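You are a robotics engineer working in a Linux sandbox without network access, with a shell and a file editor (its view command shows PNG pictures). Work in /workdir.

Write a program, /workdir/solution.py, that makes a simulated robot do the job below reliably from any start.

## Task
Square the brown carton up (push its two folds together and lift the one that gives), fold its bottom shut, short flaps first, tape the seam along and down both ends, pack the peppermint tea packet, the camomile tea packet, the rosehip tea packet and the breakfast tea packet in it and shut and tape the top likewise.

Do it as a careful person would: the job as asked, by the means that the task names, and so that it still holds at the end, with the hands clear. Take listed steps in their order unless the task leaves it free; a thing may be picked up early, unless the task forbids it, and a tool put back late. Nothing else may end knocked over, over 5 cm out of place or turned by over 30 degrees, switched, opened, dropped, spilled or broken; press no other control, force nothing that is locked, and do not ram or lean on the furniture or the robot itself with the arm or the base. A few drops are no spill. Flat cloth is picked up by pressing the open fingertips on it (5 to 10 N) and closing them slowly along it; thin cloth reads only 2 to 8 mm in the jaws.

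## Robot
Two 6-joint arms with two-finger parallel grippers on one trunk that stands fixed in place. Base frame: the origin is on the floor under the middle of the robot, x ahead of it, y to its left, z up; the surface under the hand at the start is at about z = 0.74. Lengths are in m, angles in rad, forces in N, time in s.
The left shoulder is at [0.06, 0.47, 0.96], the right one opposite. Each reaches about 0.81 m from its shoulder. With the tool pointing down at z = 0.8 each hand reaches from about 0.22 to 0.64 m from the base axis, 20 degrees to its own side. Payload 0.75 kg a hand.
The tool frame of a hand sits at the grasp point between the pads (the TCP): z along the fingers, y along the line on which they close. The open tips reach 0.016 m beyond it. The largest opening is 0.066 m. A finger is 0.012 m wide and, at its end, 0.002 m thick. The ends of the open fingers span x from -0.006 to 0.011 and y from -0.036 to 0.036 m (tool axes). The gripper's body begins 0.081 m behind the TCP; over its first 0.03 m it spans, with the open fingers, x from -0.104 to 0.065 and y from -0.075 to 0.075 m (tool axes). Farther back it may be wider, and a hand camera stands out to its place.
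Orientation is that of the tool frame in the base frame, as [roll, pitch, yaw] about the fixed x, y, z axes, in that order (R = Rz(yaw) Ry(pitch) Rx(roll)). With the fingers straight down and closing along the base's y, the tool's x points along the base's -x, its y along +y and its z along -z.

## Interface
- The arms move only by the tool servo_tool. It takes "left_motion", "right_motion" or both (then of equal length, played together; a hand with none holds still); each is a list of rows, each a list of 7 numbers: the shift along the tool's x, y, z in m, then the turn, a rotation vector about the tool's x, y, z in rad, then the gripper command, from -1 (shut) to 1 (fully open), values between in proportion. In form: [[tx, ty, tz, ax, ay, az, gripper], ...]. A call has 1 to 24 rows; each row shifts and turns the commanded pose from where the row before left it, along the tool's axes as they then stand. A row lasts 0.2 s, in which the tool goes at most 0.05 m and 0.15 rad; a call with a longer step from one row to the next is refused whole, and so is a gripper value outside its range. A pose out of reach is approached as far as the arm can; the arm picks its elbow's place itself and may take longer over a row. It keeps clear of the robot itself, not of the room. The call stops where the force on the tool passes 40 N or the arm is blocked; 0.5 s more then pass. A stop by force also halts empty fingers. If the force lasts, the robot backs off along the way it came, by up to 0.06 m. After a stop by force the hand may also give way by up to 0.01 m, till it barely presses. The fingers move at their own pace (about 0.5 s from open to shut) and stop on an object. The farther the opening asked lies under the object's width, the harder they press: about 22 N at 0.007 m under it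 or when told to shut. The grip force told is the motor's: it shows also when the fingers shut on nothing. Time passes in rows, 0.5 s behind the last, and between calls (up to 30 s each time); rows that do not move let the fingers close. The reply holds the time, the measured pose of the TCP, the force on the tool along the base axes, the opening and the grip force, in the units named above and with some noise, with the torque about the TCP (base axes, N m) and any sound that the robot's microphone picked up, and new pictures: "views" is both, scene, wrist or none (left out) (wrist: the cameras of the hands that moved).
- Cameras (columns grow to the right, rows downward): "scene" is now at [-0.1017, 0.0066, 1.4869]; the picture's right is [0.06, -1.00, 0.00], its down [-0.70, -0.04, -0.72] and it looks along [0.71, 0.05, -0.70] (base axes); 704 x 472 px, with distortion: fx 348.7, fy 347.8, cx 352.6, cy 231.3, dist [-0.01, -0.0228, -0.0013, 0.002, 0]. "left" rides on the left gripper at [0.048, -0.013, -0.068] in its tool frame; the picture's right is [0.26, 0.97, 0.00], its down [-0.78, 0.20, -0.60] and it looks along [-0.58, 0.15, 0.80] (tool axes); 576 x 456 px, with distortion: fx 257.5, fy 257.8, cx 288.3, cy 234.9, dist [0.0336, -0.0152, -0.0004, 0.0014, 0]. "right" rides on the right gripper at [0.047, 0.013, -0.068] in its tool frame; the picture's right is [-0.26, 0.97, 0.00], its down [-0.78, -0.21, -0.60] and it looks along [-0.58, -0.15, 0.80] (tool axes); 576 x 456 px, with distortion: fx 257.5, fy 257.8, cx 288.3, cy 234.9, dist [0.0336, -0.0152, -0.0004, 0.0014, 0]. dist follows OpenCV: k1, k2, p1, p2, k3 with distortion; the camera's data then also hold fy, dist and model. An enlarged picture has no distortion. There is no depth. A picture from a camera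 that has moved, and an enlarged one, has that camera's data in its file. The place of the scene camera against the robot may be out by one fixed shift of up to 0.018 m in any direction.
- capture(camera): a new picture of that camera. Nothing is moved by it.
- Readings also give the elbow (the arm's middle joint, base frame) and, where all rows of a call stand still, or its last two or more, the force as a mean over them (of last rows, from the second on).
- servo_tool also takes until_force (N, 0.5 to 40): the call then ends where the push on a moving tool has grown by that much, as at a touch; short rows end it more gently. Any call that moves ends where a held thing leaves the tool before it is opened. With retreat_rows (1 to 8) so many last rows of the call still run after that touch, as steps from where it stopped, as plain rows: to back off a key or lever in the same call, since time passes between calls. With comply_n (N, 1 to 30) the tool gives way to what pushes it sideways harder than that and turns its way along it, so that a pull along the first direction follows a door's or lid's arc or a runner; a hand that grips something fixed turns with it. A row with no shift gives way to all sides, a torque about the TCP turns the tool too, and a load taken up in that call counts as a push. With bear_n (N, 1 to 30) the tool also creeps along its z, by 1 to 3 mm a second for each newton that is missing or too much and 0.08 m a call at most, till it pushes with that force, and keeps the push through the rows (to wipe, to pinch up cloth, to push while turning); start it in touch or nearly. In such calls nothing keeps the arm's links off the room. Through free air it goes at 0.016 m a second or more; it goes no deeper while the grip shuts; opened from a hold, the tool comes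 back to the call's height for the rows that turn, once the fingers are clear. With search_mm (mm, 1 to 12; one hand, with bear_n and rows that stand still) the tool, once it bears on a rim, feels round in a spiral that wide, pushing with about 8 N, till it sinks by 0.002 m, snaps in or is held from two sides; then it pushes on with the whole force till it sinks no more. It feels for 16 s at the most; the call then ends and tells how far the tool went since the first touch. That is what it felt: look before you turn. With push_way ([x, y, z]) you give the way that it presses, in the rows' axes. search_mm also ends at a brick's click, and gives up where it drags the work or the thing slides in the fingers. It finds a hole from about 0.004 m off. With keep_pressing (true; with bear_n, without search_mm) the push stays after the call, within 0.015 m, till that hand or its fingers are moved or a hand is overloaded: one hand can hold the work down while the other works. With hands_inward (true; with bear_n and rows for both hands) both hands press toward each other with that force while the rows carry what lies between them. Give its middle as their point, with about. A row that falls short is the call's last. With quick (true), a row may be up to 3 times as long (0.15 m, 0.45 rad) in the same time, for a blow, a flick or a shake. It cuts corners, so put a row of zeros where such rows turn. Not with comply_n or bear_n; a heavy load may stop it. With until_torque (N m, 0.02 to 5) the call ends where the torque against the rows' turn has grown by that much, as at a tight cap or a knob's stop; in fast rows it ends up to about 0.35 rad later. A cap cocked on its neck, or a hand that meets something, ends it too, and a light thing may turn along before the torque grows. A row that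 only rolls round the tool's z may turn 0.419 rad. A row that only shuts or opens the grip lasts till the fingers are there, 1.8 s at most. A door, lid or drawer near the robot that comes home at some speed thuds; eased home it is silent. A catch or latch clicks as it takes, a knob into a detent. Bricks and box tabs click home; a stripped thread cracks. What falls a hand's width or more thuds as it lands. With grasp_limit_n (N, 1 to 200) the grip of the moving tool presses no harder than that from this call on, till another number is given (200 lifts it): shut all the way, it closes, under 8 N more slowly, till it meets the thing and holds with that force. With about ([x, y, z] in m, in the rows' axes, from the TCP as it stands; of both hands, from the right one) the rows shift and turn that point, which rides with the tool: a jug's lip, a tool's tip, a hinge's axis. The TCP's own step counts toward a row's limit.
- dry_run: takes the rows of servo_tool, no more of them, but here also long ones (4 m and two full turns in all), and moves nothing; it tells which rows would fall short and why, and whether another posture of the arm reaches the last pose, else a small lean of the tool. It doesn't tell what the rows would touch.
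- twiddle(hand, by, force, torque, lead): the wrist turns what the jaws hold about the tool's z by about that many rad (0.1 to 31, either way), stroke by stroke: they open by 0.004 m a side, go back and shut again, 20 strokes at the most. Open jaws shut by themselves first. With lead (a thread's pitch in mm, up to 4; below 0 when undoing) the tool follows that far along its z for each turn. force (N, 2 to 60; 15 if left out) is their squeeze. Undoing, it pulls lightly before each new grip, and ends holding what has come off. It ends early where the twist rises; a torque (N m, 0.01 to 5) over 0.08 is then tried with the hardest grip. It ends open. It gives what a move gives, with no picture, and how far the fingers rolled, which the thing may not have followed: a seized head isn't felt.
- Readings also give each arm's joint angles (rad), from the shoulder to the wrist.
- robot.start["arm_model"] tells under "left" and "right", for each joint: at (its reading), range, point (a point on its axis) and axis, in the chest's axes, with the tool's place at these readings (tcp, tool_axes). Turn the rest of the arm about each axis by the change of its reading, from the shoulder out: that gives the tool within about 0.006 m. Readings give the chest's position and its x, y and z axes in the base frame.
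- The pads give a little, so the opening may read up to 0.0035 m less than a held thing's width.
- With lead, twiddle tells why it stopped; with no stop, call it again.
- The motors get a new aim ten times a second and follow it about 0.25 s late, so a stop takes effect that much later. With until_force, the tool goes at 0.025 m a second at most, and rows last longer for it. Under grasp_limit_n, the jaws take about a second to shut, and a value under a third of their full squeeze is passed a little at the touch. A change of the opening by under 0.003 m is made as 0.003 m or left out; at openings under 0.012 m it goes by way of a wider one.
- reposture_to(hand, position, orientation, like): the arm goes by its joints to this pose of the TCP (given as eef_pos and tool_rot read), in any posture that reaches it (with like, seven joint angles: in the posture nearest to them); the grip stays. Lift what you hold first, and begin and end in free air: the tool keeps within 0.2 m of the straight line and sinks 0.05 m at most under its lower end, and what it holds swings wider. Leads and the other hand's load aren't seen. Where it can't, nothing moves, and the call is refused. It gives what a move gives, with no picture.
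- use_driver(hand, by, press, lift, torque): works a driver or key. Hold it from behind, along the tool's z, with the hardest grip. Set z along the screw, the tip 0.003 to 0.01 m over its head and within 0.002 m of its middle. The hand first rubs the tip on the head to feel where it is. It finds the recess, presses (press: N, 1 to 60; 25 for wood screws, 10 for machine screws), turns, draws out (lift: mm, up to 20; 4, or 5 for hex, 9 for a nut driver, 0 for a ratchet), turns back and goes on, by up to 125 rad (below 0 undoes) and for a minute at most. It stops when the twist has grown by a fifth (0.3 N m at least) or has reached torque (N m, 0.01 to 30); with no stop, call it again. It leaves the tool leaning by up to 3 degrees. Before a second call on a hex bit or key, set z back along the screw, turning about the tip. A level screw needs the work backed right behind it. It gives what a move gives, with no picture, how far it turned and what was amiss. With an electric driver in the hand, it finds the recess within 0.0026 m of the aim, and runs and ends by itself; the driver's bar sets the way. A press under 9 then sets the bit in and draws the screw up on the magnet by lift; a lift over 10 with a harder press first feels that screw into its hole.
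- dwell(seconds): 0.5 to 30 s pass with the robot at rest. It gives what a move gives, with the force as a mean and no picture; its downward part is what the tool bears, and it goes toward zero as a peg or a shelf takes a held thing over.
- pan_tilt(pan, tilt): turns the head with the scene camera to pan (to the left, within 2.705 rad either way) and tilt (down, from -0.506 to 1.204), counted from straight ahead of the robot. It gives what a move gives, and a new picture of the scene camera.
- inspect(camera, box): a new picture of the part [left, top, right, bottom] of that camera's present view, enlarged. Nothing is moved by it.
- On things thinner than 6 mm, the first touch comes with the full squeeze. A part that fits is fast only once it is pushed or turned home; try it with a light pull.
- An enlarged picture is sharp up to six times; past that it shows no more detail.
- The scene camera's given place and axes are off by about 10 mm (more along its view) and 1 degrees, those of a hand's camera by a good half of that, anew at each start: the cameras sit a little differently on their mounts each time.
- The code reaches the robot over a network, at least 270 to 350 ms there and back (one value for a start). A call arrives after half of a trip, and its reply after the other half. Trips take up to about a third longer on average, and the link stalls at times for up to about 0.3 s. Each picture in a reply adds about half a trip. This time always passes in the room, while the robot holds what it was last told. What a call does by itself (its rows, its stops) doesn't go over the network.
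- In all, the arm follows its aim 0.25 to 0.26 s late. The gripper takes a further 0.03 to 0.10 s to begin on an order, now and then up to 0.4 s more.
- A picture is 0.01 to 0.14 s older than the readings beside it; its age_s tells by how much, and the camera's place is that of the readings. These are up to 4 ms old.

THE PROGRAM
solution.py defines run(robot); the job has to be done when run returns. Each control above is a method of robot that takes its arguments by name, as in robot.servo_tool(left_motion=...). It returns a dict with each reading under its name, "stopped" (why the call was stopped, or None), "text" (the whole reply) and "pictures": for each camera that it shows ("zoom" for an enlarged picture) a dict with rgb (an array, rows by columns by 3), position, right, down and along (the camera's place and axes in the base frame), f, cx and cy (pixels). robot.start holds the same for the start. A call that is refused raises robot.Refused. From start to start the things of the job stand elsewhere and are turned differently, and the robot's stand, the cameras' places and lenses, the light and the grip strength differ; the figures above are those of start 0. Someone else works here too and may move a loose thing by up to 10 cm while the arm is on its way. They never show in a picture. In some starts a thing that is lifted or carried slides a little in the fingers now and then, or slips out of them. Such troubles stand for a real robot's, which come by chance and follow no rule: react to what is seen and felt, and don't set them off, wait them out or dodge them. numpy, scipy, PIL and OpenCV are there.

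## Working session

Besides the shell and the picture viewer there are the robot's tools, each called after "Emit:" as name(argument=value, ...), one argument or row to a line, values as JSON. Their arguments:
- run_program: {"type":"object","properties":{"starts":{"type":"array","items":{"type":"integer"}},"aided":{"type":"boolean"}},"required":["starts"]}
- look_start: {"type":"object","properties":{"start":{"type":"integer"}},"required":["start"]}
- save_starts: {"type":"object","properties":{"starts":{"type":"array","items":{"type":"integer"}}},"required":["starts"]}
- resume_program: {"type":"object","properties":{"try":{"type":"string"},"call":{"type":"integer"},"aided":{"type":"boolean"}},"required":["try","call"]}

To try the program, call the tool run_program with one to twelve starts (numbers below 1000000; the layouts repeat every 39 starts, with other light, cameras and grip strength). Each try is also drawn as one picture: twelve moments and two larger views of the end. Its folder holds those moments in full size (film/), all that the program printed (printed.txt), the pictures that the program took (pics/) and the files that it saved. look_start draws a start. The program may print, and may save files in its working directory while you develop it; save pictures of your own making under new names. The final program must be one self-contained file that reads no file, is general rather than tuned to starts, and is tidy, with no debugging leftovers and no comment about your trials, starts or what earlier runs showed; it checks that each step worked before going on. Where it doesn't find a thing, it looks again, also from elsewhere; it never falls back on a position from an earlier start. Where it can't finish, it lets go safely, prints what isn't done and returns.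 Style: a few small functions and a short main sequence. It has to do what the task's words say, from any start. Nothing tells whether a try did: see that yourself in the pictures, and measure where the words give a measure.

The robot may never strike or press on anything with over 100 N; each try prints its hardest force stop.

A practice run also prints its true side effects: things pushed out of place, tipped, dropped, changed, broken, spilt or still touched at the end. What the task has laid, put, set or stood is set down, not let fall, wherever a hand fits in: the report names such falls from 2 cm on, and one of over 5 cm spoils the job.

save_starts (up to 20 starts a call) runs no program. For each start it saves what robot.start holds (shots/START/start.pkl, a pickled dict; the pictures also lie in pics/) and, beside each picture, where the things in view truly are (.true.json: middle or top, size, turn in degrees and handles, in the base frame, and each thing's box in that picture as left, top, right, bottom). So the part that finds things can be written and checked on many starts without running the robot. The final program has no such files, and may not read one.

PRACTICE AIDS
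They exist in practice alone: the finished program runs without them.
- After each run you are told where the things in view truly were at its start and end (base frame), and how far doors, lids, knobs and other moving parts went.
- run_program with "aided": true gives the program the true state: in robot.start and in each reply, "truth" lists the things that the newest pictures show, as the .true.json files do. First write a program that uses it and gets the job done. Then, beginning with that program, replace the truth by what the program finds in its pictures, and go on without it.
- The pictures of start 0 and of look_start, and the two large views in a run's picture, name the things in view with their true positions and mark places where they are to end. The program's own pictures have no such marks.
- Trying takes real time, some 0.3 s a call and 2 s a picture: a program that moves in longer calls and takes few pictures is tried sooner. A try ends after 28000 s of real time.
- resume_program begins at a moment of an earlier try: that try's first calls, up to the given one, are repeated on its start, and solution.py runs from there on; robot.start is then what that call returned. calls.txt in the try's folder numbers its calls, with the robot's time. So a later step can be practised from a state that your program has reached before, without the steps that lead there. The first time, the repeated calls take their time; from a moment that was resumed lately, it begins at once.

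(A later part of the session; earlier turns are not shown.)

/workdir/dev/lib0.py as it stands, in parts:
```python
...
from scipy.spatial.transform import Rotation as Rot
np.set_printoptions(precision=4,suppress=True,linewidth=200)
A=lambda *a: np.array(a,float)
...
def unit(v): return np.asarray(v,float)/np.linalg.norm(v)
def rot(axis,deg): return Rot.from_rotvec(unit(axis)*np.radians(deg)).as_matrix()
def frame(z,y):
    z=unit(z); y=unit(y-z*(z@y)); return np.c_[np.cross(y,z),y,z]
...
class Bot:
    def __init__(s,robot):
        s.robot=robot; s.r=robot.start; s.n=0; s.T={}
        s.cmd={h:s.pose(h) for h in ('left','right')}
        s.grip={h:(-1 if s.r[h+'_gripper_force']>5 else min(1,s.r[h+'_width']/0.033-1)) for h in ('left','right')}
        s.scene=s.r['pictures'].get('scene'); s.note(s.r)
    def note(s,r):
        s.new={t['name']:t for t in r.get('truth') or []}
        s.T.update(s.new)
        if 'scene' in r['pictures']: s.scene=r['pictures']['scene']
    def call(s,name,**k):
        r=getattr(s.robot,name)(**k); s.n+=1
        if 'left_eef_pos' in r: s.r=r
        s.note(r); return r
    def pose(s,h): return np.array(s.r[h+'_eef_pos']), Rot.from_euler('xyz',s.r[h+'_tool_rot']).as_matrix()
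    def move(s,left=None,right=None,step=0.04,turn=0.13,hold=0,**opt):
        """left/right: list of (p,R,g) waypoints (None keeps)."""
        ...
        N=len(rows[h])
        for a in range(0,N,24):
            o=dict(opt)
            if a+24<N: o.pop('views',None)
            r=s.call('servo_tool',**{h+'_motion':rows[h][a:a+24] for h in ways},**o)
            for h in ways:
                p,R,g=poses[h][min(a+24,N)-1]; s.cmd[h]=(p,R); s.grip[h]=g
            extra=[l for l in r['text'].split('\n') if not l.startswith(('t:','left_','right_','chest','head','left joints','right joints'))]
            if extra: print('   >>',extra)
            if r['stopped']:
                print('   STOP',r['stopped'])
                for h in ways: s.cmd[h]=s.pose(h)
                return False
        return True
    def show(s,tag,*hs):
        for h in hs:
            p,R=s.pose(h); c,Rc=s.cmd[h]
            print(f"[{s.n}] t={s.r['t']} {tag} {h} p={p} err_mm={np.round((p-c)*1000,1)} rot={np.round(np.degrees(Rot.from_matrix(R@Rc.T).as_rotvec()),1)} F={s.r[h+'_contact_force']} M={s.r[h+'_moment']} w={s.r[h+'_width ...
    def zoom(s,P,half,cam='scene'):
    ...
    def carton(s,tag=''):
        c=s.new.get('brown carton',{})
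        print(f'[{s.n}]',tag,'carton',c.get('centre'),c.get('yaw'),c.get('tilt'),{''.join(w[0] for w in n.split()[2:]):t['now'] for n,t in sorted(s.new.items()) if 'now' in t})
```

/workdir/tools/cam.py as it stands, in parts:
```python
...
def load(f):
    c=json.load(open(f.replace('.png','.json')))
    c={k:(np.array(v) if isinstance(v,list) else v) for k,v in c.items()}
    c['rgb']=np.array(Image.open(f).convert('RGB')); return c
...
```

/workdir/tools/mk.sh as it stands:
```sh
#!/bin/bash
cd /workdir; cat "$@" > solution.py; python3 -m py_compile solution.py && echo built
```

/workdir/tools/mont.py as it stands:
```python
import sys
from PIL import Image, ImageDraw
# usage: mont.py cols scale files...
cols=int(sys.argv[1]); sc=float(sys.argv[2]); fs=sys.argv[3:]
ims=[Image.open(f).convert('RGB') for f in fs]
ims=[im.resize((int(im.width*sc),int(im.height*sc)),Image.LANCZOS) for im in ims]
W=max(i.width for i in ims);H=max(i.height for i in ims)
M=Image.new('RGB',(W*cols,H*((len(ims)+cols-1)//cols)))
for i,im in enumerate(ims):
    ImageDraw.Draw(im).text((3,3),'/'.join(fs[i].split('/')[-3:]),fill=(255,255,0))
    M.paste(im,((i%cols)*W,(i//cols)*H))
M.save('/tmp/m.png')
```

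```bash
cd /workdir; head -24 runs/006_start21/printed.txt | cut -c1-330; python3 tools/mont.py 2 1 runs/006_start21/pics/*_zoom.png
```

```text
{'name': 'red tape gun', 'centre': [0.546, -0.472, 0.769], 'size': [0.307, 0.125, 0.058], 'yaw': -14.0, 'tilt': 0, 'foot_top_z': [0.74, 0.798], 'handles': [[0.451, -0.466, 0.769]]}
[4] t=8.7 at right p=[ 0.5045 -0.4728  0.766 ] err_mm=[1.3 5.5 1. ] rot=[1.2 0.1 0.1] F=[0.2, -0.3, 2.4] M=[0.0, 0.07, 0.12] w=0.053 gf=0.0
[5] t=10.5 shut right p=[ 0.5033 -0.4731  0.7647] err_mm=[ 0.1  5.2 -0.3] rot=[ 1.3  0.2 -0.1] F=[-1.6, -0.4, 1.6] M=[-0.06, -0.12, 0.0] w=0.0221 gf=26.6
[6] t=13.3 lift right p=[ 0.4926 -0.4726  0.805 ] err_mm=[-10.6   5.7 -20. ] rot=[1.3 2.7 0.1] F=[1.2, -0.1, -7.3] M=[-0.07, 0.16, 0.01] w=0.0218 gf=26.4
{'name': 'red tape gun', 'centre': [0.538, -0.465, 0.8], 'size': [0.307, 0.125, 0.058], 'yaw': -14.0, 'tilt': 12, 'foot_top_z': [0.738, 0.862], 'handles': [[0.445, -0.461, 0.82]]}
{'name': 'red tape gun', 'centre': [0.539, -0.466, 0.801], 'size': [0.307, 0.125, 0.058], 'yaw': -14.0, 'tilt': 13, 'foot_top_z': [0.738, 0.864], 'handles': [[0.447, -0.461, 0.822]]}
{'name': 'red tape gun', 'centre': [0.547, -0.466, 0.769], 'size': [0.307, 0.125, 0.058], 'yaw': -14.0, 'tilt': 0, 'foot_top_z': [0.74, 0.798], 'handles': [[0.452, -0.46, 0.769]]}
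[14] t=29.8 at right p=[ 0.5019 -0.4669  0.7628] err_mm=[-2.3  5.4 -2.2] rot=[ 1.3  0.8 -0.1] F=[-3.6, 0.0, 3.9] M=[0.01, 0.12, 0.02] w=0.0529 gf=0.2
[15] t=31.6 shut right p=[ 0.5028 -0.4663  0.7626] err_mm=[-1.4  6.  -2.4] rot=[ 1.4  0.4 -0.2] F=[-1.5, -0.7, 2.3] M=[0.09, 0.21, 0.1] w=0.0228 gf=26.9
[16] t=34.4 lift right p=[ 0.499  -0.4652  0.8109] err_mm=[ -5.2   7.1 -14.1] rot=[1.5 2.  0.1] F=[4.9, 1.2, -8.8] M=[-0.04, 0.24, -0.03] w=0.0227 gf=27.0
{'name': 'red tape gun', 'centre': [0.545, -0.45, 0.816], 'size': [0.307, 0.125, 0.058], 'yaw': -8.0, 'tilt': 1, 'foot_top_z': [0.783, 0.849], 'handles': [[0.45, -0.454, 0.819]]}
{'name': 'red tape gun', 'centre': [0.545, -0.45, 0.817], 'size': [0.307, 0.125, 0.058], 'yaw': -8.0, 'tilt': 2, 'foot_top_z': [0.783, 0.85], 'handles': [[0.45, -0.454, 0.819]]}
{'name': 'red tape gun', 'centre': [0.547, -0.451, 0.769], 'size': [0.307, 0.125, 0.058], 'yaw': -8.0, 'tilt': 0, 'foot_top_z': [0.74, 0.798], 'handles': [[0.452, -0.455, 0.769]]}
[[-0.      1.      0.    ]
 [ 0.8776  0.     -0.4794]
 [-0.4794  0.     -0.8776]] [[ 0. -1. -0.]
 [-1. -0. -0.]
 [ 0.  0. -1.]]
[24] t=51.6 pre left p=[0.4224 0.0781 0.7718] err_mm=[1.4 0.4 2.8] rot=[-0.2  0.4  0.2] F=[-2.9, 2.9, 3.0] M=[0.03, 0.1, 0.0] w=0.066 gf=0.1
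   >> ["stopped in row 8 (left hand): the force on the tool changed by as much as was asked; the commanded pose now lies on the row's line, as far along as the tool got"]
   STOP stopped in row 8 (left hand): the force on the tool changed by as much as was asked; the commanded pose now lies on the row's line, as far along as the tool got
[25] t=54.0 touch left p=[0.4224 0.0777 0.7557] err_mm=[0. 0. 0.] rot=[0. 0. 0.] F=[-0.2, 0.0, 0.5] M=[0.0, 0.0, 0.0] w=0.066 gf=0.1
[26] t=55.8 pre right p=[ 0.4236 -0.3467  0.7756] err_mm=[2.6 3.3 4.6] rot=[ 1.1 -0.5 -0.7] F=[0.7, 0.1, 2.2] M=[-0.07, 0.03, 0.02] w=0.0658 gf=0.0
   >> ["stopped in row 9 (right hand): the force on the tool changed by as much as was asked; the commanded pose now lies on the row's line, as far along as the tool got"]
```

View /tmp/m.png

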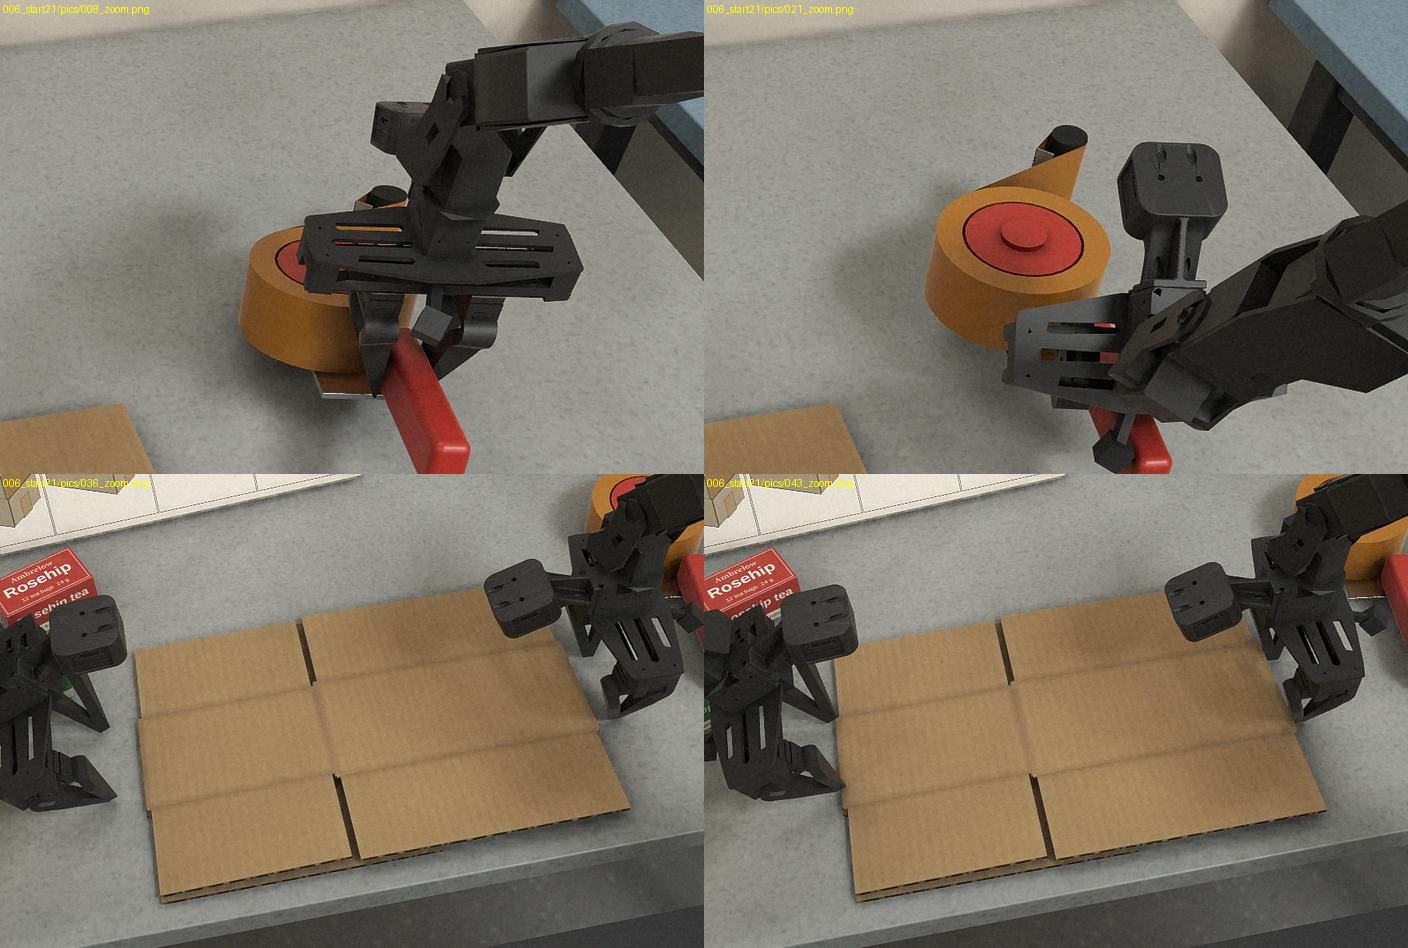

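```bash
cd /workdir; tail -3 runs/006_start21/calls.txt
python3 - <<'E'
s=open('dev/lib0.py').read()
s=s.replace("np.set_printoptions","""_LOG=open('log.txt','a')
def print(*a):
    _LOG.write(' '.join(map(str,a))+'\\n'); _LOG.flush()
np.set_printoptions""",1)
s=s.replace("""    def __init__(s,robot):
""","""    def __init__(s,robot,resume=None):
""").replace("""s.note(s.r)
    def note""","""s.note(s.r)
        s.states={}; s.k={}
        if resume:
            st=pickle.load(open(f'/workdir/runs/{resume[0]}/states.pkl','rb')); s.n=resume[1]
            s.cmd,s.grip,T,s.scene,s.k=st[max(k for k in st if k<=s.n)]; s.T={**T,**s.T}
    def save(s):
        sc=dict(s.scene,rgb=np.zeros(s.scene['rgb'].shape[:2]+(0,))) if s.scene else None
        s.states[s.n]=(dict(s.cmd),dict(s.grip),dict(s.T),sc,dict(s.k)); pickle.dump(s.states,open('states.pkl','wb'))
    def note""")
s=s.replace("""            if extra: print('   >>',extra)
            if r['stopped']:
                print('   STOP',r['stopped'])
                for h in ways: s.cmd[h]=s.pose(h)
                return False
""","""            if extra: print('   >>',[e[:150] for e in extra])
            if r['stopped']:
                for h in ways: s.cmd[h]=(s.pose(h)[0],s.cmd[h][1])
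                s.save(); return False
            s.save()
""")
open('dev/lib0.py','w').write(s)
E
cat > dev/e3.py <<'E'
def run(robot):
    b=Bot(robot); b.n=33
    o=A(0.423,-0.06,0.74); u=-Y; v=X
    RL=frame(u*np.sin(0.5)-Z*np.cos(0.5),v); RR=frame(-Z,-v)
    b.cmd={'left':(A(0.4224,0.0527,0.7557),RL),'right':(A(0.4237,-0.3214,0.7571),RR)}; b.grip={'left':1,'right':1}
    tip=lambda P,R:P-R[:,2]*0.016
    tl=b.cmd['left'][0]+RL[:,2]*0.016; RL=frame(u*np.sin(0.8)-Z*np.cos(0.8),v)
    b.move(left=(tip(tl,RL),RL),right=(b.cmd['right'][0]-u*0.008,),hold=1); b.show('push','left','right'); b.carton()
    p0=b.cmd['right'][0]
    arc=lambda a:p0+0.15*(u*(np.cos(np.radians(a))-1)+Z*np.sin(np.radians(a)))
    last=0
    for a in (6,15,30,45,30,15,60,75,90,75,60,45,30):
        b.move(right=[(arc(x),) for x in np.linspace(last,a,2+abs(a-last)//4)[1:]],hold=1); last=a; b.show(f'arc {a}','left','right'); b.carton()
        if a in(90,): b.zoom(o+u*0.075+Z*0.05,0.3)
    b.call('dwell',seconds=5); b.carton()
    b.zoom(o+u*0.075+Z*0.05,0.3)
E
tools/mk.sh dev/lib0.py dev/e3.py
```

```text
32 64.5 s servo_tool
33 65.9 s servo_tool
34 66.5 s inspect
built
```

Emit:
resume_program(
  try="006_start21",
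  call=33,
  aided=true,
)

```text
start 21: the program ran to its end; ended at 100 s after 18 calls; force stops 0; side effects: packet mint is still touched; picture: runs/007_start21/film.png
truly, at the start (base frame, m): brown carton middle [0.421, -0.065, 0.742], turned -90.0 degrees; peppermint tea packet middle [0.513, 0.145, 0.759], turned 112.0 degrees; brown carton inside top [0.379, -0.066, 0.818], turned -90.0 degrees; camomile tea packet middle [0.391, 0.203, 0.759], turned 142.0 degrees; rosehip tea packet middle [0.612, 0.119, 0.759], turned -65.0 degrees; breakfast tea packet middle [0.517, 0.277, 0.759], turned -174.0 degrees; brown carton left bottom flap middle [0.338, -0.031, 0.748], turned to 0.0 degrees (shut 90.0, open 0.0); brown carton front bottom flap middle [0.335, -0.066, 0.742], turned to 0.0 degrees (shut 90.0, open 0.0); brown carton left wall middle [0.421, -0.03, 0.748], turned to 2.0 degrees (shut 90.0, open 0.0); brown carton back bottom flap middle [0.336, -0.216, 0.751], turned to 0.0 degrees (shut 90.0, open 0.0); brown carton back wall middle [0.422, -0.215, 0.751], turned to 178.0 degrees (shut 90.0, open 0.0); brown carton left top flap middle [0.503, -0.029, 0.748], turned to 0.0 degrees (shut 90.0, open 0.0); brown carton front top flap middle [0.507, -0.064, 0.742], turned to 0.0 degrees (shut 90.0, open 0.0); brown carton back top flap middle [0.509, -0.214, 0.751], turned to 0.0 degrees (shut 90.0, open 0.0)
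truly, at the end (base frame, m): brown carton middle [0.481, -0.004, 0.742], turned -90.0 degrees; peppermint tea packet middle [0.55, 0.197, 0.759], turned 115.0 degrees; brown carton inside top [0.439, -0.004, 0.818], turned -90.0 degrees; camomile tea packet middle [0.392, 0.212, 0.759], turned 144.0 degrees; rosehip tea packet middle [0.623, 0.126, 0.759], turned -68.0 degrees; breakfast tea packet middle [0.517, 0.277, 0.759], turned -174.0 degrees; brown carton left wall middle [0.481, 0.031, 0.748], turned to 2.0 degrees (shut 90.0, open 0.0); brown carton left top flap middle [0.563, 0.031, 0.748], turned to 0.1 degrees (shut 90.0, open 0.0); brown carton left bottom flap middle [0.399, 0.031, 0.748], turned to 0.1 degrees (shut 90.0, open 0.0); brown carton right bottom flap middle [0.399, -0.189, 0.744], turned to -0.0 degrees (shut 90.0, open 0.0); brown carton right wall middle [0.482, -0.189, 0.744], turned to 2.0 degrees (shut 90.0, open 0.0); brown carton front top flap middle [0.568, -0.004, 0.742], turned to 0.0 degrees (shut 90.0, open 0.0); brown carton back bottom flap middle [0.395, -0.154, 0.751], turned to 0.4 degrees (shut 90.0, open 0.0); brown carton front bottom flap middle [0.395, -0.004, 0.742], turned to 0.0 degrees (shut 90.0, open 0.0); brown carton back wall middle [0.482, -0.154, 0.751], turned to 178.0 degrees (shut 90.0, open 0.0); brown carton back top flap middle [0.568, -0.154, 0.751], turned to 0.4 degrees (shut 90.0, open 0.0)
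truly, parts that move: brown carton left bottom flap turns from 90 (shut) to 0 (open) degrees: 0 at the start, 0 to 0.1 on the way, 0.1 at the end; brown carton front bottom flap turns from 90 (shut) to 0 (open) degrees: 0 at the start, 0 to 0.1 on the way, 0 at the end; brown carton left wall turns from 90 (shut) to 0 (open) degrees: 2 at the start, 2 to 2.1 on the way, 2 at the end; brown carton back bottom flap turns from 90 (shut) to 0 (open) degrees: 0 at the start, 0 to 0.4 on the way, 0.4 at the end; brown carton back wall turns from 90 (shut) to 0 (open) degrees: 178 at the start, 177.9 to 178 on the way, 178 at the end; brown carton left top flap turns from 90 (shut) to 0 (open) degrees: 0 at the start, 0 to 0.1 on the way, 0.1 at the end; brown carton front top flap turns from 90 (shut) to 0 (open) degrees: 0 at the start, 0 to 0.1 on the way, 0 at the end; brown carton back top flap turns from 90 (shut) to 0 (open) degrees: 0 at the start, 0 to 0.4 on the way, 0.4 at the end
```

```bash
cd /workdir; d=$(ls -d runs/* | tail -1); cut -c1-200 $d/log.txt; python3 tools/mont.py 2 1 $d/pics/*_zoom.png
```

```text
[34] t=68.0 push left p=[0.4313 0.0554 0.7635] err_mm=[ 8.9 -1.1 10.7] rot=[-0.9 -0.7  0.3] F=[1.1, 2.4, 8.8] M=[0.67, 0.19, -0.11] w=0.066 gf=0.2
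[34] t=68.0 push right p=[ 0.4246 -0.3275  0.7579] err_mm=[  0.9 -14.1   0.8] rot=[ 0.5 -0.3 -1.2] F=[-4.4, -7.8, 3.0] M=[0.04, 0.01, 0.24] w=0.0658 gf=0.3
[34]  carton [0.428, -0.059, 0.742] -91.0 0 {'bbf': 0.0, 'btf': 0.0, 'bw': 178.0, 'ftf': 0.0, 'lbf': 0.0, 'ltf': 0.0, 'lw': 2.0, 'rbf': -0.0, 'rtf': -0.0, 'rw': 2.0}
[35] t=69.5 arc 6 left p=[0.4318 0.0554 0.7637] err_mm=[ 9.4 -1.1 10.9] rot=[-1.1 -0.6  0.7] F=[2.4, 2.0, 8.6] M=[0.92, 0.26, -0.2] w=0.066 gf=0.0
[35] t=69.5 arc 6 right p=[ 0.4214 -0.3264  0.7646] err_mm=[ -2.3 -13.8  -8.2] rot=[ 0.1  0.6 -1.3] F=[0.5, -4.6, -3.9] M=[-0.02, -0.12, 0.14] w=0.0658 gf=0.1
[35]  carton [0.428, -0.059, 0.744] -91.0 1 {'bbf': 0.0, 'btf': 0.0, 'bw': 178.0, 'ftf': 0.1, 'lbf': 0.0, 'ltf': 0.0, 'lw': 2.0, 'rbf': -0.0, 'rtf': -0.0, 'rw': 2.0}
[36] t=71.1 arc 15 left p=[0.4318 0.0555 0.7638] err_mm=[ 9.4 -1.  11. ] rot=[-1.1 -0.5  0.6] F=[1.6, 0.7, 8.9] M=[0.95, 0.34, -0.26] w=0.066 gf=0.2
[36] t=71.1 arc 15 right p=[ 0.4208 -0.3249  0.7879] err_mm=[ -2.9 -16.6  -8. ] rot=[ 0.   0.8 -1.4] F=[0.0, -6.2, -2.7] M=[0.03, -0.2, 0.14] w=0.0658 gf=0.0
[36]  carton [0.427, -0.059, 0.751] -92.0 5 {'bbf': 0.0, 'btf': 0.0, 'bw': 178.0, 'ftf': 0.1, 'lbf': 0.0, 'ltf': 0.0, 'lw': 2.0, 'rbf': -0.0, 'rtf': -0.0, 'rw': 2.0}
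[37] t=72.9 arc 30 left p=[0.4323 0.0562 0.7637] err_mm=[ 9.9 -0.3 10.9] rot=[-1.1 -0.5  0.8] F=[0.7, 2.8, 9.0] M=[0.96, 0.26, -0.08] w=0.0659 gf=0.1
[37] t=72.9 arc 30 right p=[ 0.4228 -0.3184  0.8244] err_mm=[ -0.9 -25.1  -7.7] rot=[-0.8  0.8 -1.3] F=[-1.2, -10.2, -2.8] M=[0.06, -0.16, 0.47] w=0.0658 gf=0.1
[37]  carton [0.428, -0.057, 0.762] -91.0 10 {'bbf': 0.0, 'btf': 0.0, 'bw': 178.0, 'ftf': 0.1, 'lbf': 0.0, 'ltf': 0.0, 'lw': 2.0, 'rbf': -0.0, 'rtf': -0.0, 'rw': 2.0}
[38] t=74.7 arc 45 left p=[0.4349 0.0598 0.7634] err_mm=[12.5  3.3 10.6] rot=[-1.  -0.4  1.3] F=[-1.0, 6.2, 11.1] M=[0.6, 0.38, -0.18] w=0.066 gf=0.0
[38] t=74.7 arc 45 right p=[ 0.4305 -0.3081  0.8555] err_mm=[  6.8 -38.6  -7.7] rot=[-1.6  0.8 -2.4] F=[-0.9, -15.3, 1.1] M=[0.07, 0.1, 0.51] w=0.0658 gf=0.0
[38]  carton [0.432, -0.051, 0.771] -90.0 15 {'bbf': 0.0, 'btf': 0.0, 'bw': 178.0, 'ftf': 0.1, 'lbf': 0.0, 'ltf': 0.0, 'lw': 2.0, 'rbf': -0.0, 'rtf': -0.0, 'rw': 2.0}
[39] t=76.5 arc 30 left p=[0.4354 0.0606 0.7634] err_mm=[13.   4.1 10.6] rot=[-1.1 -0.3  1.3] F=[-0.7, 6.7, 10.0] M=[0.35, 0.37, -0.26] w=0.066 gf=0.1
[39] t=76.5 arc 30 right p=[ 0.4305 -0.3124  0.8352] err_mm=[  6.8 -19.1   3.1] rot=[-0.5 -1.  -1.3] F=[0.0, -9.7, 4.3] M=[-0.16, 0.13, 0.34] w=0.0658 gf=0.0
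[39]  carton [0.433, -0.052, 0.764] -91.0 12 {'bbf': 0.0, 'btf': 0.0, 'bw': 178.0, 'ftf': 0.1, 'lbf': 0.0, 'ltf': 0.0, 'lw': 2.1, 'rbf': -0.0, 'rtf': -0.0, 'rw': 2.0}
[40] t=78.3 arc 15 left p=[0.4355 0.0605 0.7635] err_mm=[13.1  4.  10.7] rot=[-1.1 -0.3  1.4] F=[-0.4, 4.6, 8.1] M=[0.06, 0.32, -0.23] w=0.0659 gf=0.0
[40] t=78.3 arc 15 right p=[ 0.428  -0.3189  0.7994] err_mm=[  4.3 -10.6   3.5] rot=[ 0.3 -0.9 -1.1] F=[-0.1, -4.9, 3.5] M=[-0.13, 0.09, 0.22] w=0.0658 gf=0.0
[40]  carton [0.432, -0.053, 0.754] -91.0 6 {'bbf': 0.0, 'btf': 0.0, 'bw': 178.0, 'ftf': 0.1, 'lbf': 0.0, 'ltf': 0.0, 'lw': 2.1, 'rbf': -0.0, 'rtf': -0.0, 'rw': 2.0}
[41] t=81.7 arc 60 left p=[0.4372 0.0642 0.7626] err_mm=[14.8  7.7  9.8] rot=[-1.  -0.2  1.4] F=[-1.8, 11.8, 12.5] M=[0.34, 0.5, -0.31] w=0.066 gf=0.1
[41] t=81.7 arc 60 right p=[ 0.4423 -0.2958  0.8841] err_mm=[ 18.6 -57.4  -2.9] rot=[-2.6 -0.2 -3.8] F=[-2.1, -24.2, 5.7] M=[0.11, 0.26, 0.8] w=0.0654 gf=0.1
[41]  carton [0.438, -0.044, 0.779] -89.0 20 {'bbf': 0.0, 'bw': 178.0, 'fbf': 0.1, 'ftf': 0.1, 'lbf': 0.0, 'ltf': 0.0, 'lw': 2.1, 'rbf': -0.0, 'rtf': -0.0, 'rw': 2.1}
   >> ['stops so far: 1', 'stopped in row 5 (right hand): the arm was blocked (hand on something outside); the commanded pose is now the measured one']
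[42] t=83.4 arc 75 left p=[0.4384 0.067  0.7627] err_mm=[16.  10.5  9.9] rot=[-0.9  0.2  1.7] F=[-1.5, 2.3, 2.5] M=[-0.07, 0.16, -0.08] w=0.0659 gf=0.2
[42] t=83.4 arc 75 right p=[ 0.4547 -0.2872  0.9007] err_mm=[0. 0. 0.] rot=[-3.  -1.3 -5.2] F=[4.9, 1.1, 0.4] M=[-0.13, 0.0, -0.04] w=0.0656 gf=0.1
[42]  carton [0.442, -0.039, 0.784] -87.0 23 {'bbf': 0.0, 'bw': 178.0, 'fbf': 0.1, 'ftf': 0.1, 'lbf': 0.0, 'ltf': 0.0, 'lw': 2.1, 'rbf': -0.0, 'rtf': -0.0, 'rw': 2.1}
   >> ['stops so far: 2', 'stopped in row 5 (right hand): the arm was blocked (hand on something outside); the commanded pose is now the measured one']
[43] t=85.3 arc 90 left p=[0.4591 0.0903 0.763 ] err_mm=[36.7 33.8 10.2] rot=[-0.5 -0.2  4.1] F=[-1.5, 2.9, 3.2] M=[0.05, 0.03, -0.02] w=0.066 gf=0.0
[43] t=85.3 arc 90 right p=[ 0.4728 -0.2672  0.9035] err_mm=[0. 0. 0.] rot=[ -7.1  -2.2 -10.9] F=[6.7, 2.8, -0.7] M=[-0.07, 0.02, -0.01] w=0.0656 gf=0.1
[43]  carton [0.463, -0.016, 0.784] -87.0 23 {'bbf': 0.0, 'bw': 178.0, 'fbf': 0.1, 'ftf': 0.1, 'lbf': 0.0, 'ltf': 0.0, 'lw': 2.1, 'rbf': -0.0, 'rtf': -0.0, 'rw': 2.1}
   >> ['stops so far: 3', 'stopped in row 5 (right hand): the arm was blocked (hand on something outside); the commanded pose is now the measured one']
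[46] t=88.0 arc 75 left p=[0.4816 0.116  0.7636] err_mm=[59.2 59.5 10.8] rot=[-0.4 -0.9  7. ] F=[2.0, -1.1, 2.3] M=[0.05, 0.13, 0.0] w=0.066 gf=0.1
[46] t=88.0 arc 75 right p=[ 0.4788 -0.2446  0.9052] err_mm=[0. 0. 0.] rot=[-10.4  -3.6 -15.7] F=[-2.5, -1.9, -1.3] M=[-0.04, -0.06, -0.01] w=0.0658 gf=0.1
[46]  carton [0.481, 0.004, 0.774] -90.0 17 {'bbf': 0.0, 'bw': 177.9, 'fbf': 0.1, 'ftf': 0.1, 'lbf': 0.0, 'ltf': 0.0, 'lw': 2.1, 'rbf': -0.0, 'rtf': -0.0, 'rw': 2.1}
   >> ['stops so far: 3']
[47] t=90.0 arc 60 left p=[0.4818 0.1161 0.7635] err_mm=[59.4 59.6 10.7] rot=[-0.2 -1.1  7. ] F=[0.0, -0.1, 0.2] M=[-0.06, 0.05, 0.0] w=0.066 gf=0.1
[47] t=90.0 arc 60 right p=[ 0.4298 -0.2248  0.879 ] err_mm=[ 6.1 13.6 -8. ] rot=[-10.5  -3.4 -15.9] F=[5.2, 4.2, -0.9] M=[-0.02, 0.07, -0.11] w=0.0658 gf=0.0
[47]  carton [0.481, -0.004, 0.742] -90.0 0 {'bbf': 0.4, 'bw': 178.0, 'fbf': 0.0, 'ftf': 0.0, 'lbf': 0.1, 'ltf': 0.1, 'lw': 2.0, 'rbf': -0.0, 'rtf': -0.0, 'rw': 2.0}
   >> ['stops so far: 3']
[48] t=91.8 arc 45 left p=[0.4818 0.1162 0.7634] err_mm=[59.4 59.7 10.6] rot=[-0.2 -1.1  7. ] F=[0.4, -0.5, 0.9] M=[0.0, 0.09, 0.0] w=0.066 gf=0.0
[48] t=91.8 arc 45 right p=[ 0.4217 -0.2571  0.8617] err_mm=[-2.  12.4 -1.5] rot=[-10.3  -3.5 -15.9] F=[5.5, 4.3, -1.2] M=[-0.01, 0.06, -0.12] w=0.0658 gf=0.1
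[48]  carton [0.481, -0.004, 0.742] -90.0 0 {'bbf': 0.4, 'bw': 178.0, 'fbf': 0.0, 'ftf': 0.0, 'lbf': 0.1, 'ltf': 0.1, 'lw': 2.0, 'rbf': -0.0, 'rtf': -0.0, 'rw': 2.0}
   >> ['stops so far: 3']
[49] t=93.7 arc 30 left p=[0.4817 0.1162 0.7634] err_mm=[59.3 59.7 10.6] rot=[-0.2 -1.1  7. ] F=[1.4, -0.4, 0.5] M=[-0.07, 0.07, -0.01] w=0.066 gf=0.1
[49] t=93.7 arc 30 right p=[ 0.4168 -0.2865  0.8354] err_mm=[-6.9  6.8  3.3] rot=[-10.3  -3.5 -15.9] F=[4.8, 3.1, -2.7] M=[0.02, 0.05, -0.1] w=0.0658 gf=0.1
[49]  carton [0.481, -0.004, 0.742] -90.0 0 {'bbf': 0.4, 'bw': 178.0, 'fbf': 0.0, 'ftf': 0.0, 'lbf': 0.1, 'ltf': 0.1, 'lw': 2.0, 'rbf': -0.0, 'rtf': -0.0, 'rw': 2.0}
[50]  carton [0.481, -0.004, 0.742] -90.0 0 {'bbf': 0.4, 'bw': 178.0, 'fbf': 0.0, 'ftf': 0.0, 'lbf': 0.1, 'ltf': 0.1, 'lw': 2.0, 'rbf': -0.0, 'rtf': -0.0, 'rw': 2.0}
```

View /tmp/m.png

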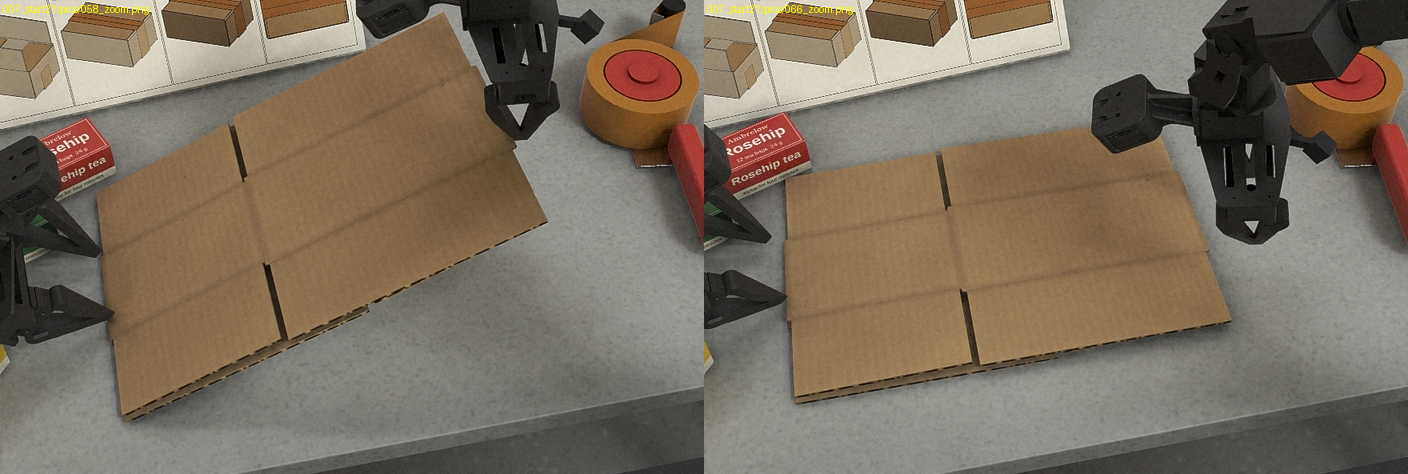

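```bash
cd /workdir
cat > tools/last.sh <<'E'
#!/bin/bash
# last.sh [cols] [scale] [glob]
cd /workdir; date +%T; d=$(ls -d runs/* | sort -t/ -k2 -n | tail -1); cut -c1-${W:-190} $d/log.txt | tail -${N:-70}; ls $d/pics/*_${3:-zoom}.png >/dev/null 2>&1 && python3 tools/mont.py ${1:-2} ${2:-1} $d/pics/*_${3:-zoom}.png
E
chmod +x tools/last.sh
cat >> dev/lib0.py <<'E'
def tip(P,R): return P-R[:,2]*0.016
def lean(d,deg): return unit(d)*np.sin(np.radians(deg))-Z*np.cos(np.radians(deg))
def wall(b):
    for n,f in (('left wall',0),('right wall',0),('back wall',1)):
        t=b.new.get('brown carton '+n)
        if t: return round(180-t['now'],1) if f else t['now']
def brief(b,tag,*hs):
    c=b.new.get('brown carton',{})
    print(f'[{b.n}]',tag,'wall',wall(b),c.get('centre'),c.get('yaw'),c.get('tilt'),*[f"| {h[0]} tip={np.round((b.pose(h)[0]+b.pose(h)[1][:,2]*0.016)*1000,1)} F={b.r[h+'_contact_force']}" for h in hs])
E
cat > dev/e4.py <<'E'
def run(robot):
    b=Bot(robot)
    c=b.T['brown carton']; o=A(*c['centre'][:2],0.74); u=rot(Z,c['yaw'])@X; v=np.cross(Z,u)
    zl=lean(u,40); zr=lean(-u,40)
    RL=frame(zl,Y); RR=frame(zr,Y)
    b.move(left=(tip(o-u*0.135+Z*0.06,RL),RL,-1),right=(tip(o+u*0.28+Z*0.06,RR),RR,-1))
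    b.call('pan_tilt',pan=-0.2,tilt=0.85)
    for h,R,d in (('left',RL,-0.13),('right',RR,0.275)):
        b.move(**{h:(tip(o+u*d+Z*0.015,R),R)},step=0.02,hold=1)
        b.move(**{h:(tip(o+u*d-Z*0.025,R),R)},step=0.003,until_force=4); brief(b,'touch',h)
    b.call('capture',camera='right'); print(b.T.get('red tape gun'))
    pl=b.cmd['left'][0]; pr=b.cmd['right'][0]
    b.k['pl']=pl; b.k['pr']=pr
    for dz in (0.012,0.009,0.006):
        b.move(left=(pl,),right=[(pr,),(pr+Z*dz,)],hold=1); brief(b,f'dz {dz}','left','right')
        for d in (0.02,0.03,0.04,0.05,0.06):
            b.move(left=(pl+u*d,),right=(pr+Z*dz-u*d,),step=0.005,hold=2,views='wrist' if d==0.03 else 'none'); brief(b,f'd {d}','left','right')
        b.zoom(o+u*0.075,0.3)
        if wall(b)>5: break
E
tools/mk.sh dev/lib0.py dev/e4.py
```

```text
built
```

Emit:
run_program(
  starts=[28],
  aided=true,
)

```text
start 28: the program ran to its end; ended at 44 s after 28 calls; force stops 0; side effects: tea carton is still touched; tea carton right is still touched; packet rosehip is still touched; picture: runs/008_start28/film.png
truly, at the start (base frame, m): brown carton middle [0.438, -0.094, 0.742], turned -89.0 degrees; peppermint tea packet middle [0.347, 0.184, 0.759], turned -4.0 degrees; brown carton inside top [0.396, -0.094, 0.818], turned -89.0 degrees; camomile tea packet middle [0.47, 0.312, 0.759], turned -43.0 degrees; rosehip tea packet middle [0.492, 0.157, 0.759], turned 72.0 degrees; breakfast tea packet middle [0.655, 0.24, 0.759], turned -165.0 degrees; brown carton left bottom flap middle [0.355, -0.06, 0.748], turned to 0.0 degrees (shut 90.0, open 0.0); brown carton front bottom flap middle [0.352, -0.095, 0.742], turned to 0.0 degrees (shut 90.0, open 0.0); brown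 carton left wall middle [0.438, -0.058, 0.748], turned to 2.0 degrees (shut 90.0, open 0.0); brown carton back bottom flap middle [0.355, -0.245, 0.751], turned to 0.0 degrees (shut 90.0, open 0.0); brown carton back wall middle [0.442, -0.243, 0.751], turned to 178.0 degrees (shut 90.0, open 0.0); brown carton left top flap middle [0.52, -0.057, 0.748], turned to 0.0 degrees (shut 90.0, open 0.0); brown carton front top flap middle [0.525, -0.092, 0.742], turned to 0.0 degrees (shut 90.0, open 0.0); brown carton back top flap middle [0.528, -0.242, 0.751], turned to 0.0 degrees (shut 90.0, open 0.0)
truly, at the end (base frame, m): brown carton middle [0.49, -0.101, 0.742], turned -95.0 degrees; peppermint tea packet middle [0.347, 0.184, 0.759], turned -4.0 degrees; brown carton inside top [0.448, -0.097, 0.818], turned -95.0 degrees; camomile tea packet middle [0.47, 0.312, 0.759], turned -43.0 degrees; rosehip tea packet middle [0.506, 0.157, 0.759], turned 87.0 degrees; breakfast tea packet middle [0.655, 0.24, 0.759], turned -165.0 degrees; brown carton right wall middle [0.473, -0.285, 0.744], turned to 2.0 degrees (shut 90.0, open 0.0); brown carton left wall middle [0.494, -0.066, 0.748], turned to 2.0 degrees (shut 90.0, open 0.0); brown carton left bottom flap middle [0.412, -0.058, 0.748], turned to 0.0 degrees (shut 90.0, open 0.0); brown carton right bottom flap middle [0.391, -0.277, 0.744], turned to 0.0 degrees (shut 90.0, open 0.0); brown carton back wall middle [0.476, -0.25, 0.751], turned to 178.0 degrees (shut 90.0, open 0.0); brown carton front bottom flap middle [0.404, -0.093, 0.742], turned to 0.1 degrees (shut 90.0, open 0.0); brown carton back bottom flap middle [0.39, -0.242, 0.751], turned to 0.0 degrees (shut 90.0, open 0.0); brown carton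 left top flap middle [0.576, -0.073, 0.748], turned to 0.0 degrees (shut 90.0, open 0.0); brown carton back top flap middle [0.562, -0.258, 0.751], turned to 0.0 degrees (shut 90.0, open 0.0); brown carton front top flap middle [0.576, -0.109, 0.742], turned to 0.0 degrees (shut 90.0, open 0.0)
truly, parts that move: brown carton left bottom flap turns from 90 (shut) to 0 (open) degrees: 0 at the start, 0 to 0 on the way, 0 at the end; brown carton front bottom flap turns from 90 (shut) to 0 (open) degrees: 0 at the start, 0 to 0.1 on the way, 0.1 at the end; brown carton left wall turns from 90 (shut) to 0 (open) degrees: 2 at the start, 2 to 2 on the way, 2 at the end; brown carton back bottom flap turns from 90 (shut) to 0 (open) degrees: 0 at the start, 0 to 0 on the way, 0 at the end; brown carton back wall turns from 90 (shut) to 0 (open) degrees: 178 at the start, 178 to 178 on the way, 178 at the end; brown carton left top flap turns from 90 (shut) to 0 (open) degrees: 0 at the start, 0 to 0 on the way, 0 at the end; brown carton front top flap turns from 90 (shut) to 0 (open) degrees: 0 at the start, 0 to 0 on the way, 0 at the end; brown carton back top flap turns from 90 (shut) to 0 (open) degrees: 0 at the start, 0 to 0 on the way, 0 at the end
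```

```bash
cd /workdir; tools/last.sh; ls runs/008*/pics/*.png
```

```text
01:46:20
   >> ["stopped in row 5 (left hand): the force on the tool changed by as much as was asked; the commanded pose now lies on the row's line, as far along as th"]
[4] touch wall 2.0 [0.438, -0.094, 0.742] -89.0 0 | l tip=[438.   38.7 747.8] F=[-1.0, 0.1, 0.1]
   >> ["stopped in row 5 (right hand): the force on the tool changed by as much as was asked; the commanded pose now lies on the row's line, as far along as t"]
[6] touch wall 2.0 [0.438, -0.094, 0.742] -89.0 0 | r tip=[ 439.  -363.5  753.2] F=[-1.4, -0.3, 1.6]
{'name': 'red tape gun', 'centre': [0.576, -0.466, 0.769], 'size': [0.307, 0.125, 0.058], 'yaw': 10.0, 'tilt': 0, 'foot_top_z': [0.74, 0.798], 'handles': [[0.487, -0.499, 0.769]]}
[8] dz 0.012 wall 2.0 [0.438, -0.094, 0.742] -89.0 0 | l tip=[437.8  38.7 747.9] F=[-1.3, 0.4, 0.7] | r tip=[ 437.8 -363.5  759.9] F=[2.0, -0.6, -4.8]
[9] d 0.02 wall 2.0 [0.439, -0.092, 0.742] -89.0 0 | l tip=[440.4  21.5 750.3] F=[-4.9, 5.0, 2.5] | r tip=[ 438.2 -344.9  760.5] F=[1.7, -0.8, -2.7]
[10] d 0.03 wall 2.0 [0.444, -0.094, 0.742] -90.0 0 | l tip=[446.6  19.2 750.3] F=[-6.5, 11.6, 6.1] | r tip=[ 441.4 -346.7  760. ] F=[1.7, -7.0, -0.4]
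[11] d 0.04 wall 2.0 [0.451, -0.095, 0.742] -90.0 0 | l tip=[454.2  17.6 750.2] F=[-6.9, 15.6, 8.6] | r tip=[ 445.  -348.3  759.8] F=[2.7, -12.3, 0.5]
[12] d 0.05 wall 2.0 [0.458, -0.097, 0.742] -91.0 0 | l tip=[463.   16.2 750.3] F=[-9.3, 22.2, 12.2] | r tip=[ 448.  -349.8  759.6] F=[-1.2, -19.4, 2.9]
[13] d 0.06 wall 2.0 [0.466, -0.099, 0.742] -92.0 0 | l tip=[472.5  14.7 750.2] F=[-10.1, 25.4, 13.1] | r tip=[ 451.2 -351.4  759.4] F=[-2.8, -23.8, 4.5]
[15] dz 0.009 wall 2.0 [0.453, -0.092, 0.742] -91.0 0 | l tip=[441.2  36.9 747.8] F=[6.0, -4.8, -1.1] | r tip=[ 435.5 -361.   757. ] F=[-1.0, -0.3, -2.7]
[16] d 0.02 wall 2.0 [0.453, -0.092, 0.742] -91.0 0 | l tip=[441.5  22.2 750.5] F=[-4.0, 4.6, 1.8] | r tip=[ 437.  -344.8  757.4] F=[3.9, -0.9, -3.9]
[17] d 0.03 wall 2.0 [0.458, -0.094, 0.742] -91.0 0 | l tip=[447.4  18.9 750.2] F=[-5.2, 10.3, 6.3] | r tip=[ 440.4 -345.6  756.1] F=[2.7, -6.1, -4.0]
[18] d 0.04 wall 2.0 [0.464, -0.097, 0.742] -92.0 0 | l tip=[454.5  16.9 750.2] F=[-8.1, 16.5, 9.3] | r tip=[ 443.6 -348.   754.9] F=[3.0, -13.5, -3.2]
[19] d 0.05 wall 2.0 [0.471, -0.098, 0.742] -93.0 0 | l tip=[462.3  16.  750.5] F=[-9.4, 20.6, 10.3] | r tip=[ 446.6 -349.3  754.6] F=[0.1, -18.0, -0.2]
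[20] d 0.06 wall 2.0 [0.479, -0.1, 0.742] -94.0 0 | l tip=[473.   14.6 750.6] F=[-8.8, 26.4, 13.5] | r tip=[ 450.5 -350.7  754.3] F=[0.0, -23.6, 0.4]
[22] dz 0.006 wall 2.0 [0.464, -0.092, 0.742] -93.0 0 | l tip=[439.   36.2 747.9] F=[5.9, -4.3, -0.6] | r tip=[ 436.9 -361.8  756.5] F=[-1.1, -0.3, -1.6]
[23] d 0.02 wall 2.0 [0.464, -0.092, 0.742] -92.0 0 | l tip=[441.2  23.2 751.1] F=[-5.3, 5.6, 2.8] | r tip=[ 437.5 -344.2  756.7] F=[2.5, -0.6, -2.4]
[24] d 0.03 wall 2.0 [0.468, -0.095, 0.742] -92.0 0 | l tip=[446.3  19.5 750.3] F=[-6.4, 9.8, 5.0] | r tip=[ 441.5 -344.9  755.6] F=[2.6, -6.4, -2.3]
[25] d 0.04 wall 2.0 [0.474, -0.097, 0.742] -93.0 0 | l tip=[454.1  17.8 750.2] F=[-8.5, 17.8, 9.3] | r tip=[ 443.5 -346.7  754.6] F=[-0.4, -12.2, 0.8]
[26] d 0.05 wall 2.0 [0.481, -0.099, 0.742] -94.0 0 | l tip=[462.9  16.9 750.3] F=[-9.3, 21.7, 12.2] | r tip=[ 446.8 -348.3  754.1] F=[-0.8, -17.3, 3.7]
[27] d 0.06 wall 2.0 [0.49, -0.101, 0.742] -95.0 0 | l tip=[473.7  15.7 750.3] F=[-10.6, 27.1, 14.9] | r tip=[ 450.3 -349.6  754.1] F=[-3.9, -22.5, 6.3]
runs/008_start28/pics/000_left.png
runs/008_start28/pics/000_right.png
runs/008_start28/pics/000_scene.png
runs/008_start28/pics/002_scene.png
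runs/008_start28/pics/008_right.png
runs/008_start28/pics/012_left.png
runs/008_start28/pics/012_right.png
runs/008_start28/pics/017_zoom.png
runs/008_start28/pics/021_left.png
runs/008_start28/pics/021_right.png
runs/008_start28/pics/026_zoom.png
runs/008_start28/pics/030_left.png
runs/008_start28/pics/030_right.png
runs/008_start28/pics/035_zoom.png
```

```bash
cd /workdir; d=runs/008_start28/pics; python3 tools/mont.py 3 0.9 $d/017_zoom.png $d/012_left.png $d/012_right.png
```

```text
(no output)
```

View /tmp/m.png

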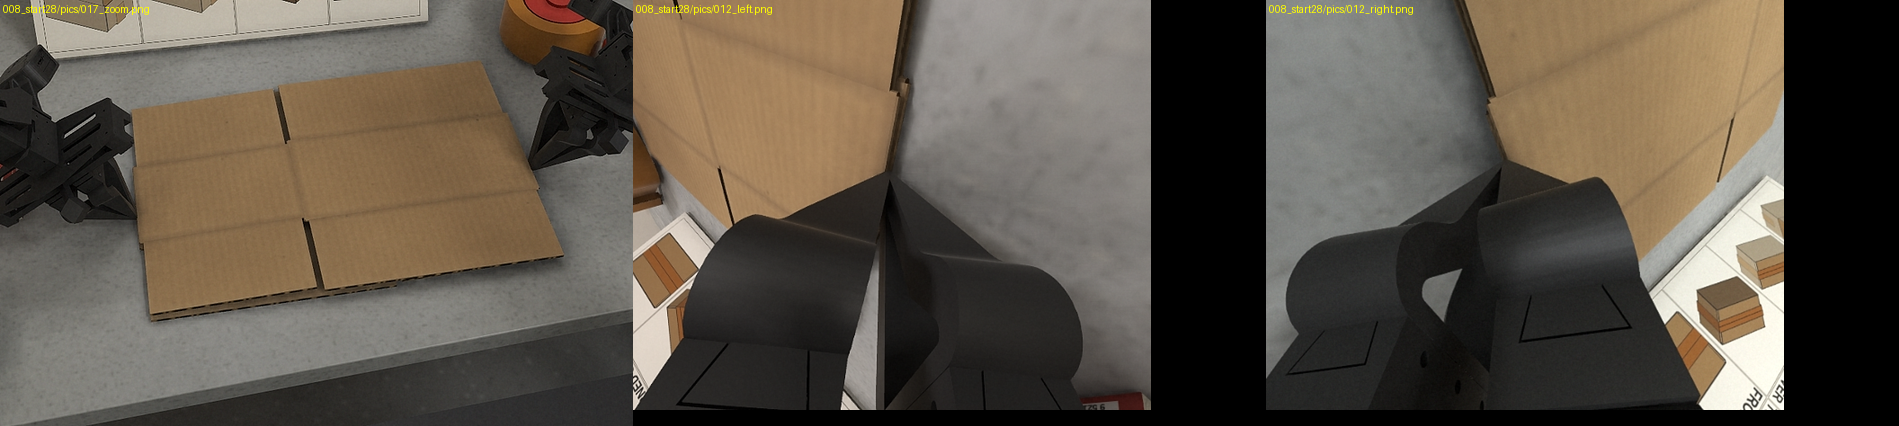

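```bash
cd /workdir; cat > dev/e5.py <<'E'
def run(robot):
    b=Bot(robot,('008_start28',10))
    o=A(0.444,-0.094,0.74); u=-Y; v=X
    pl=b.cmd['left'][0]; pr=b.cmd['right'][0]
    b.move(right=(pr+Z*0.025,),step=0.005,hold=1); brief(b,'lift','left','right')
    for d in (0.005,0.01,0.02,0.025,0.03,0.035):
        b.move(left=(pl+u*d-X*d*0.9-Z*d*0.2,),right=(pr+Z*0.025-u*d-X*d*0.4,),step=0.005,hold=4); brief(b,f'd {d}','left','right')
    b.zoom(o+u*0.075,0.3)
    b.zoom(b.pose('left')[0],0.04,'left')
    b.zoom(b.pose('right')[0],0.04,'right')
E
tools/mk.sh dev/lib0.py dev/e5.py
```

```text
built
```

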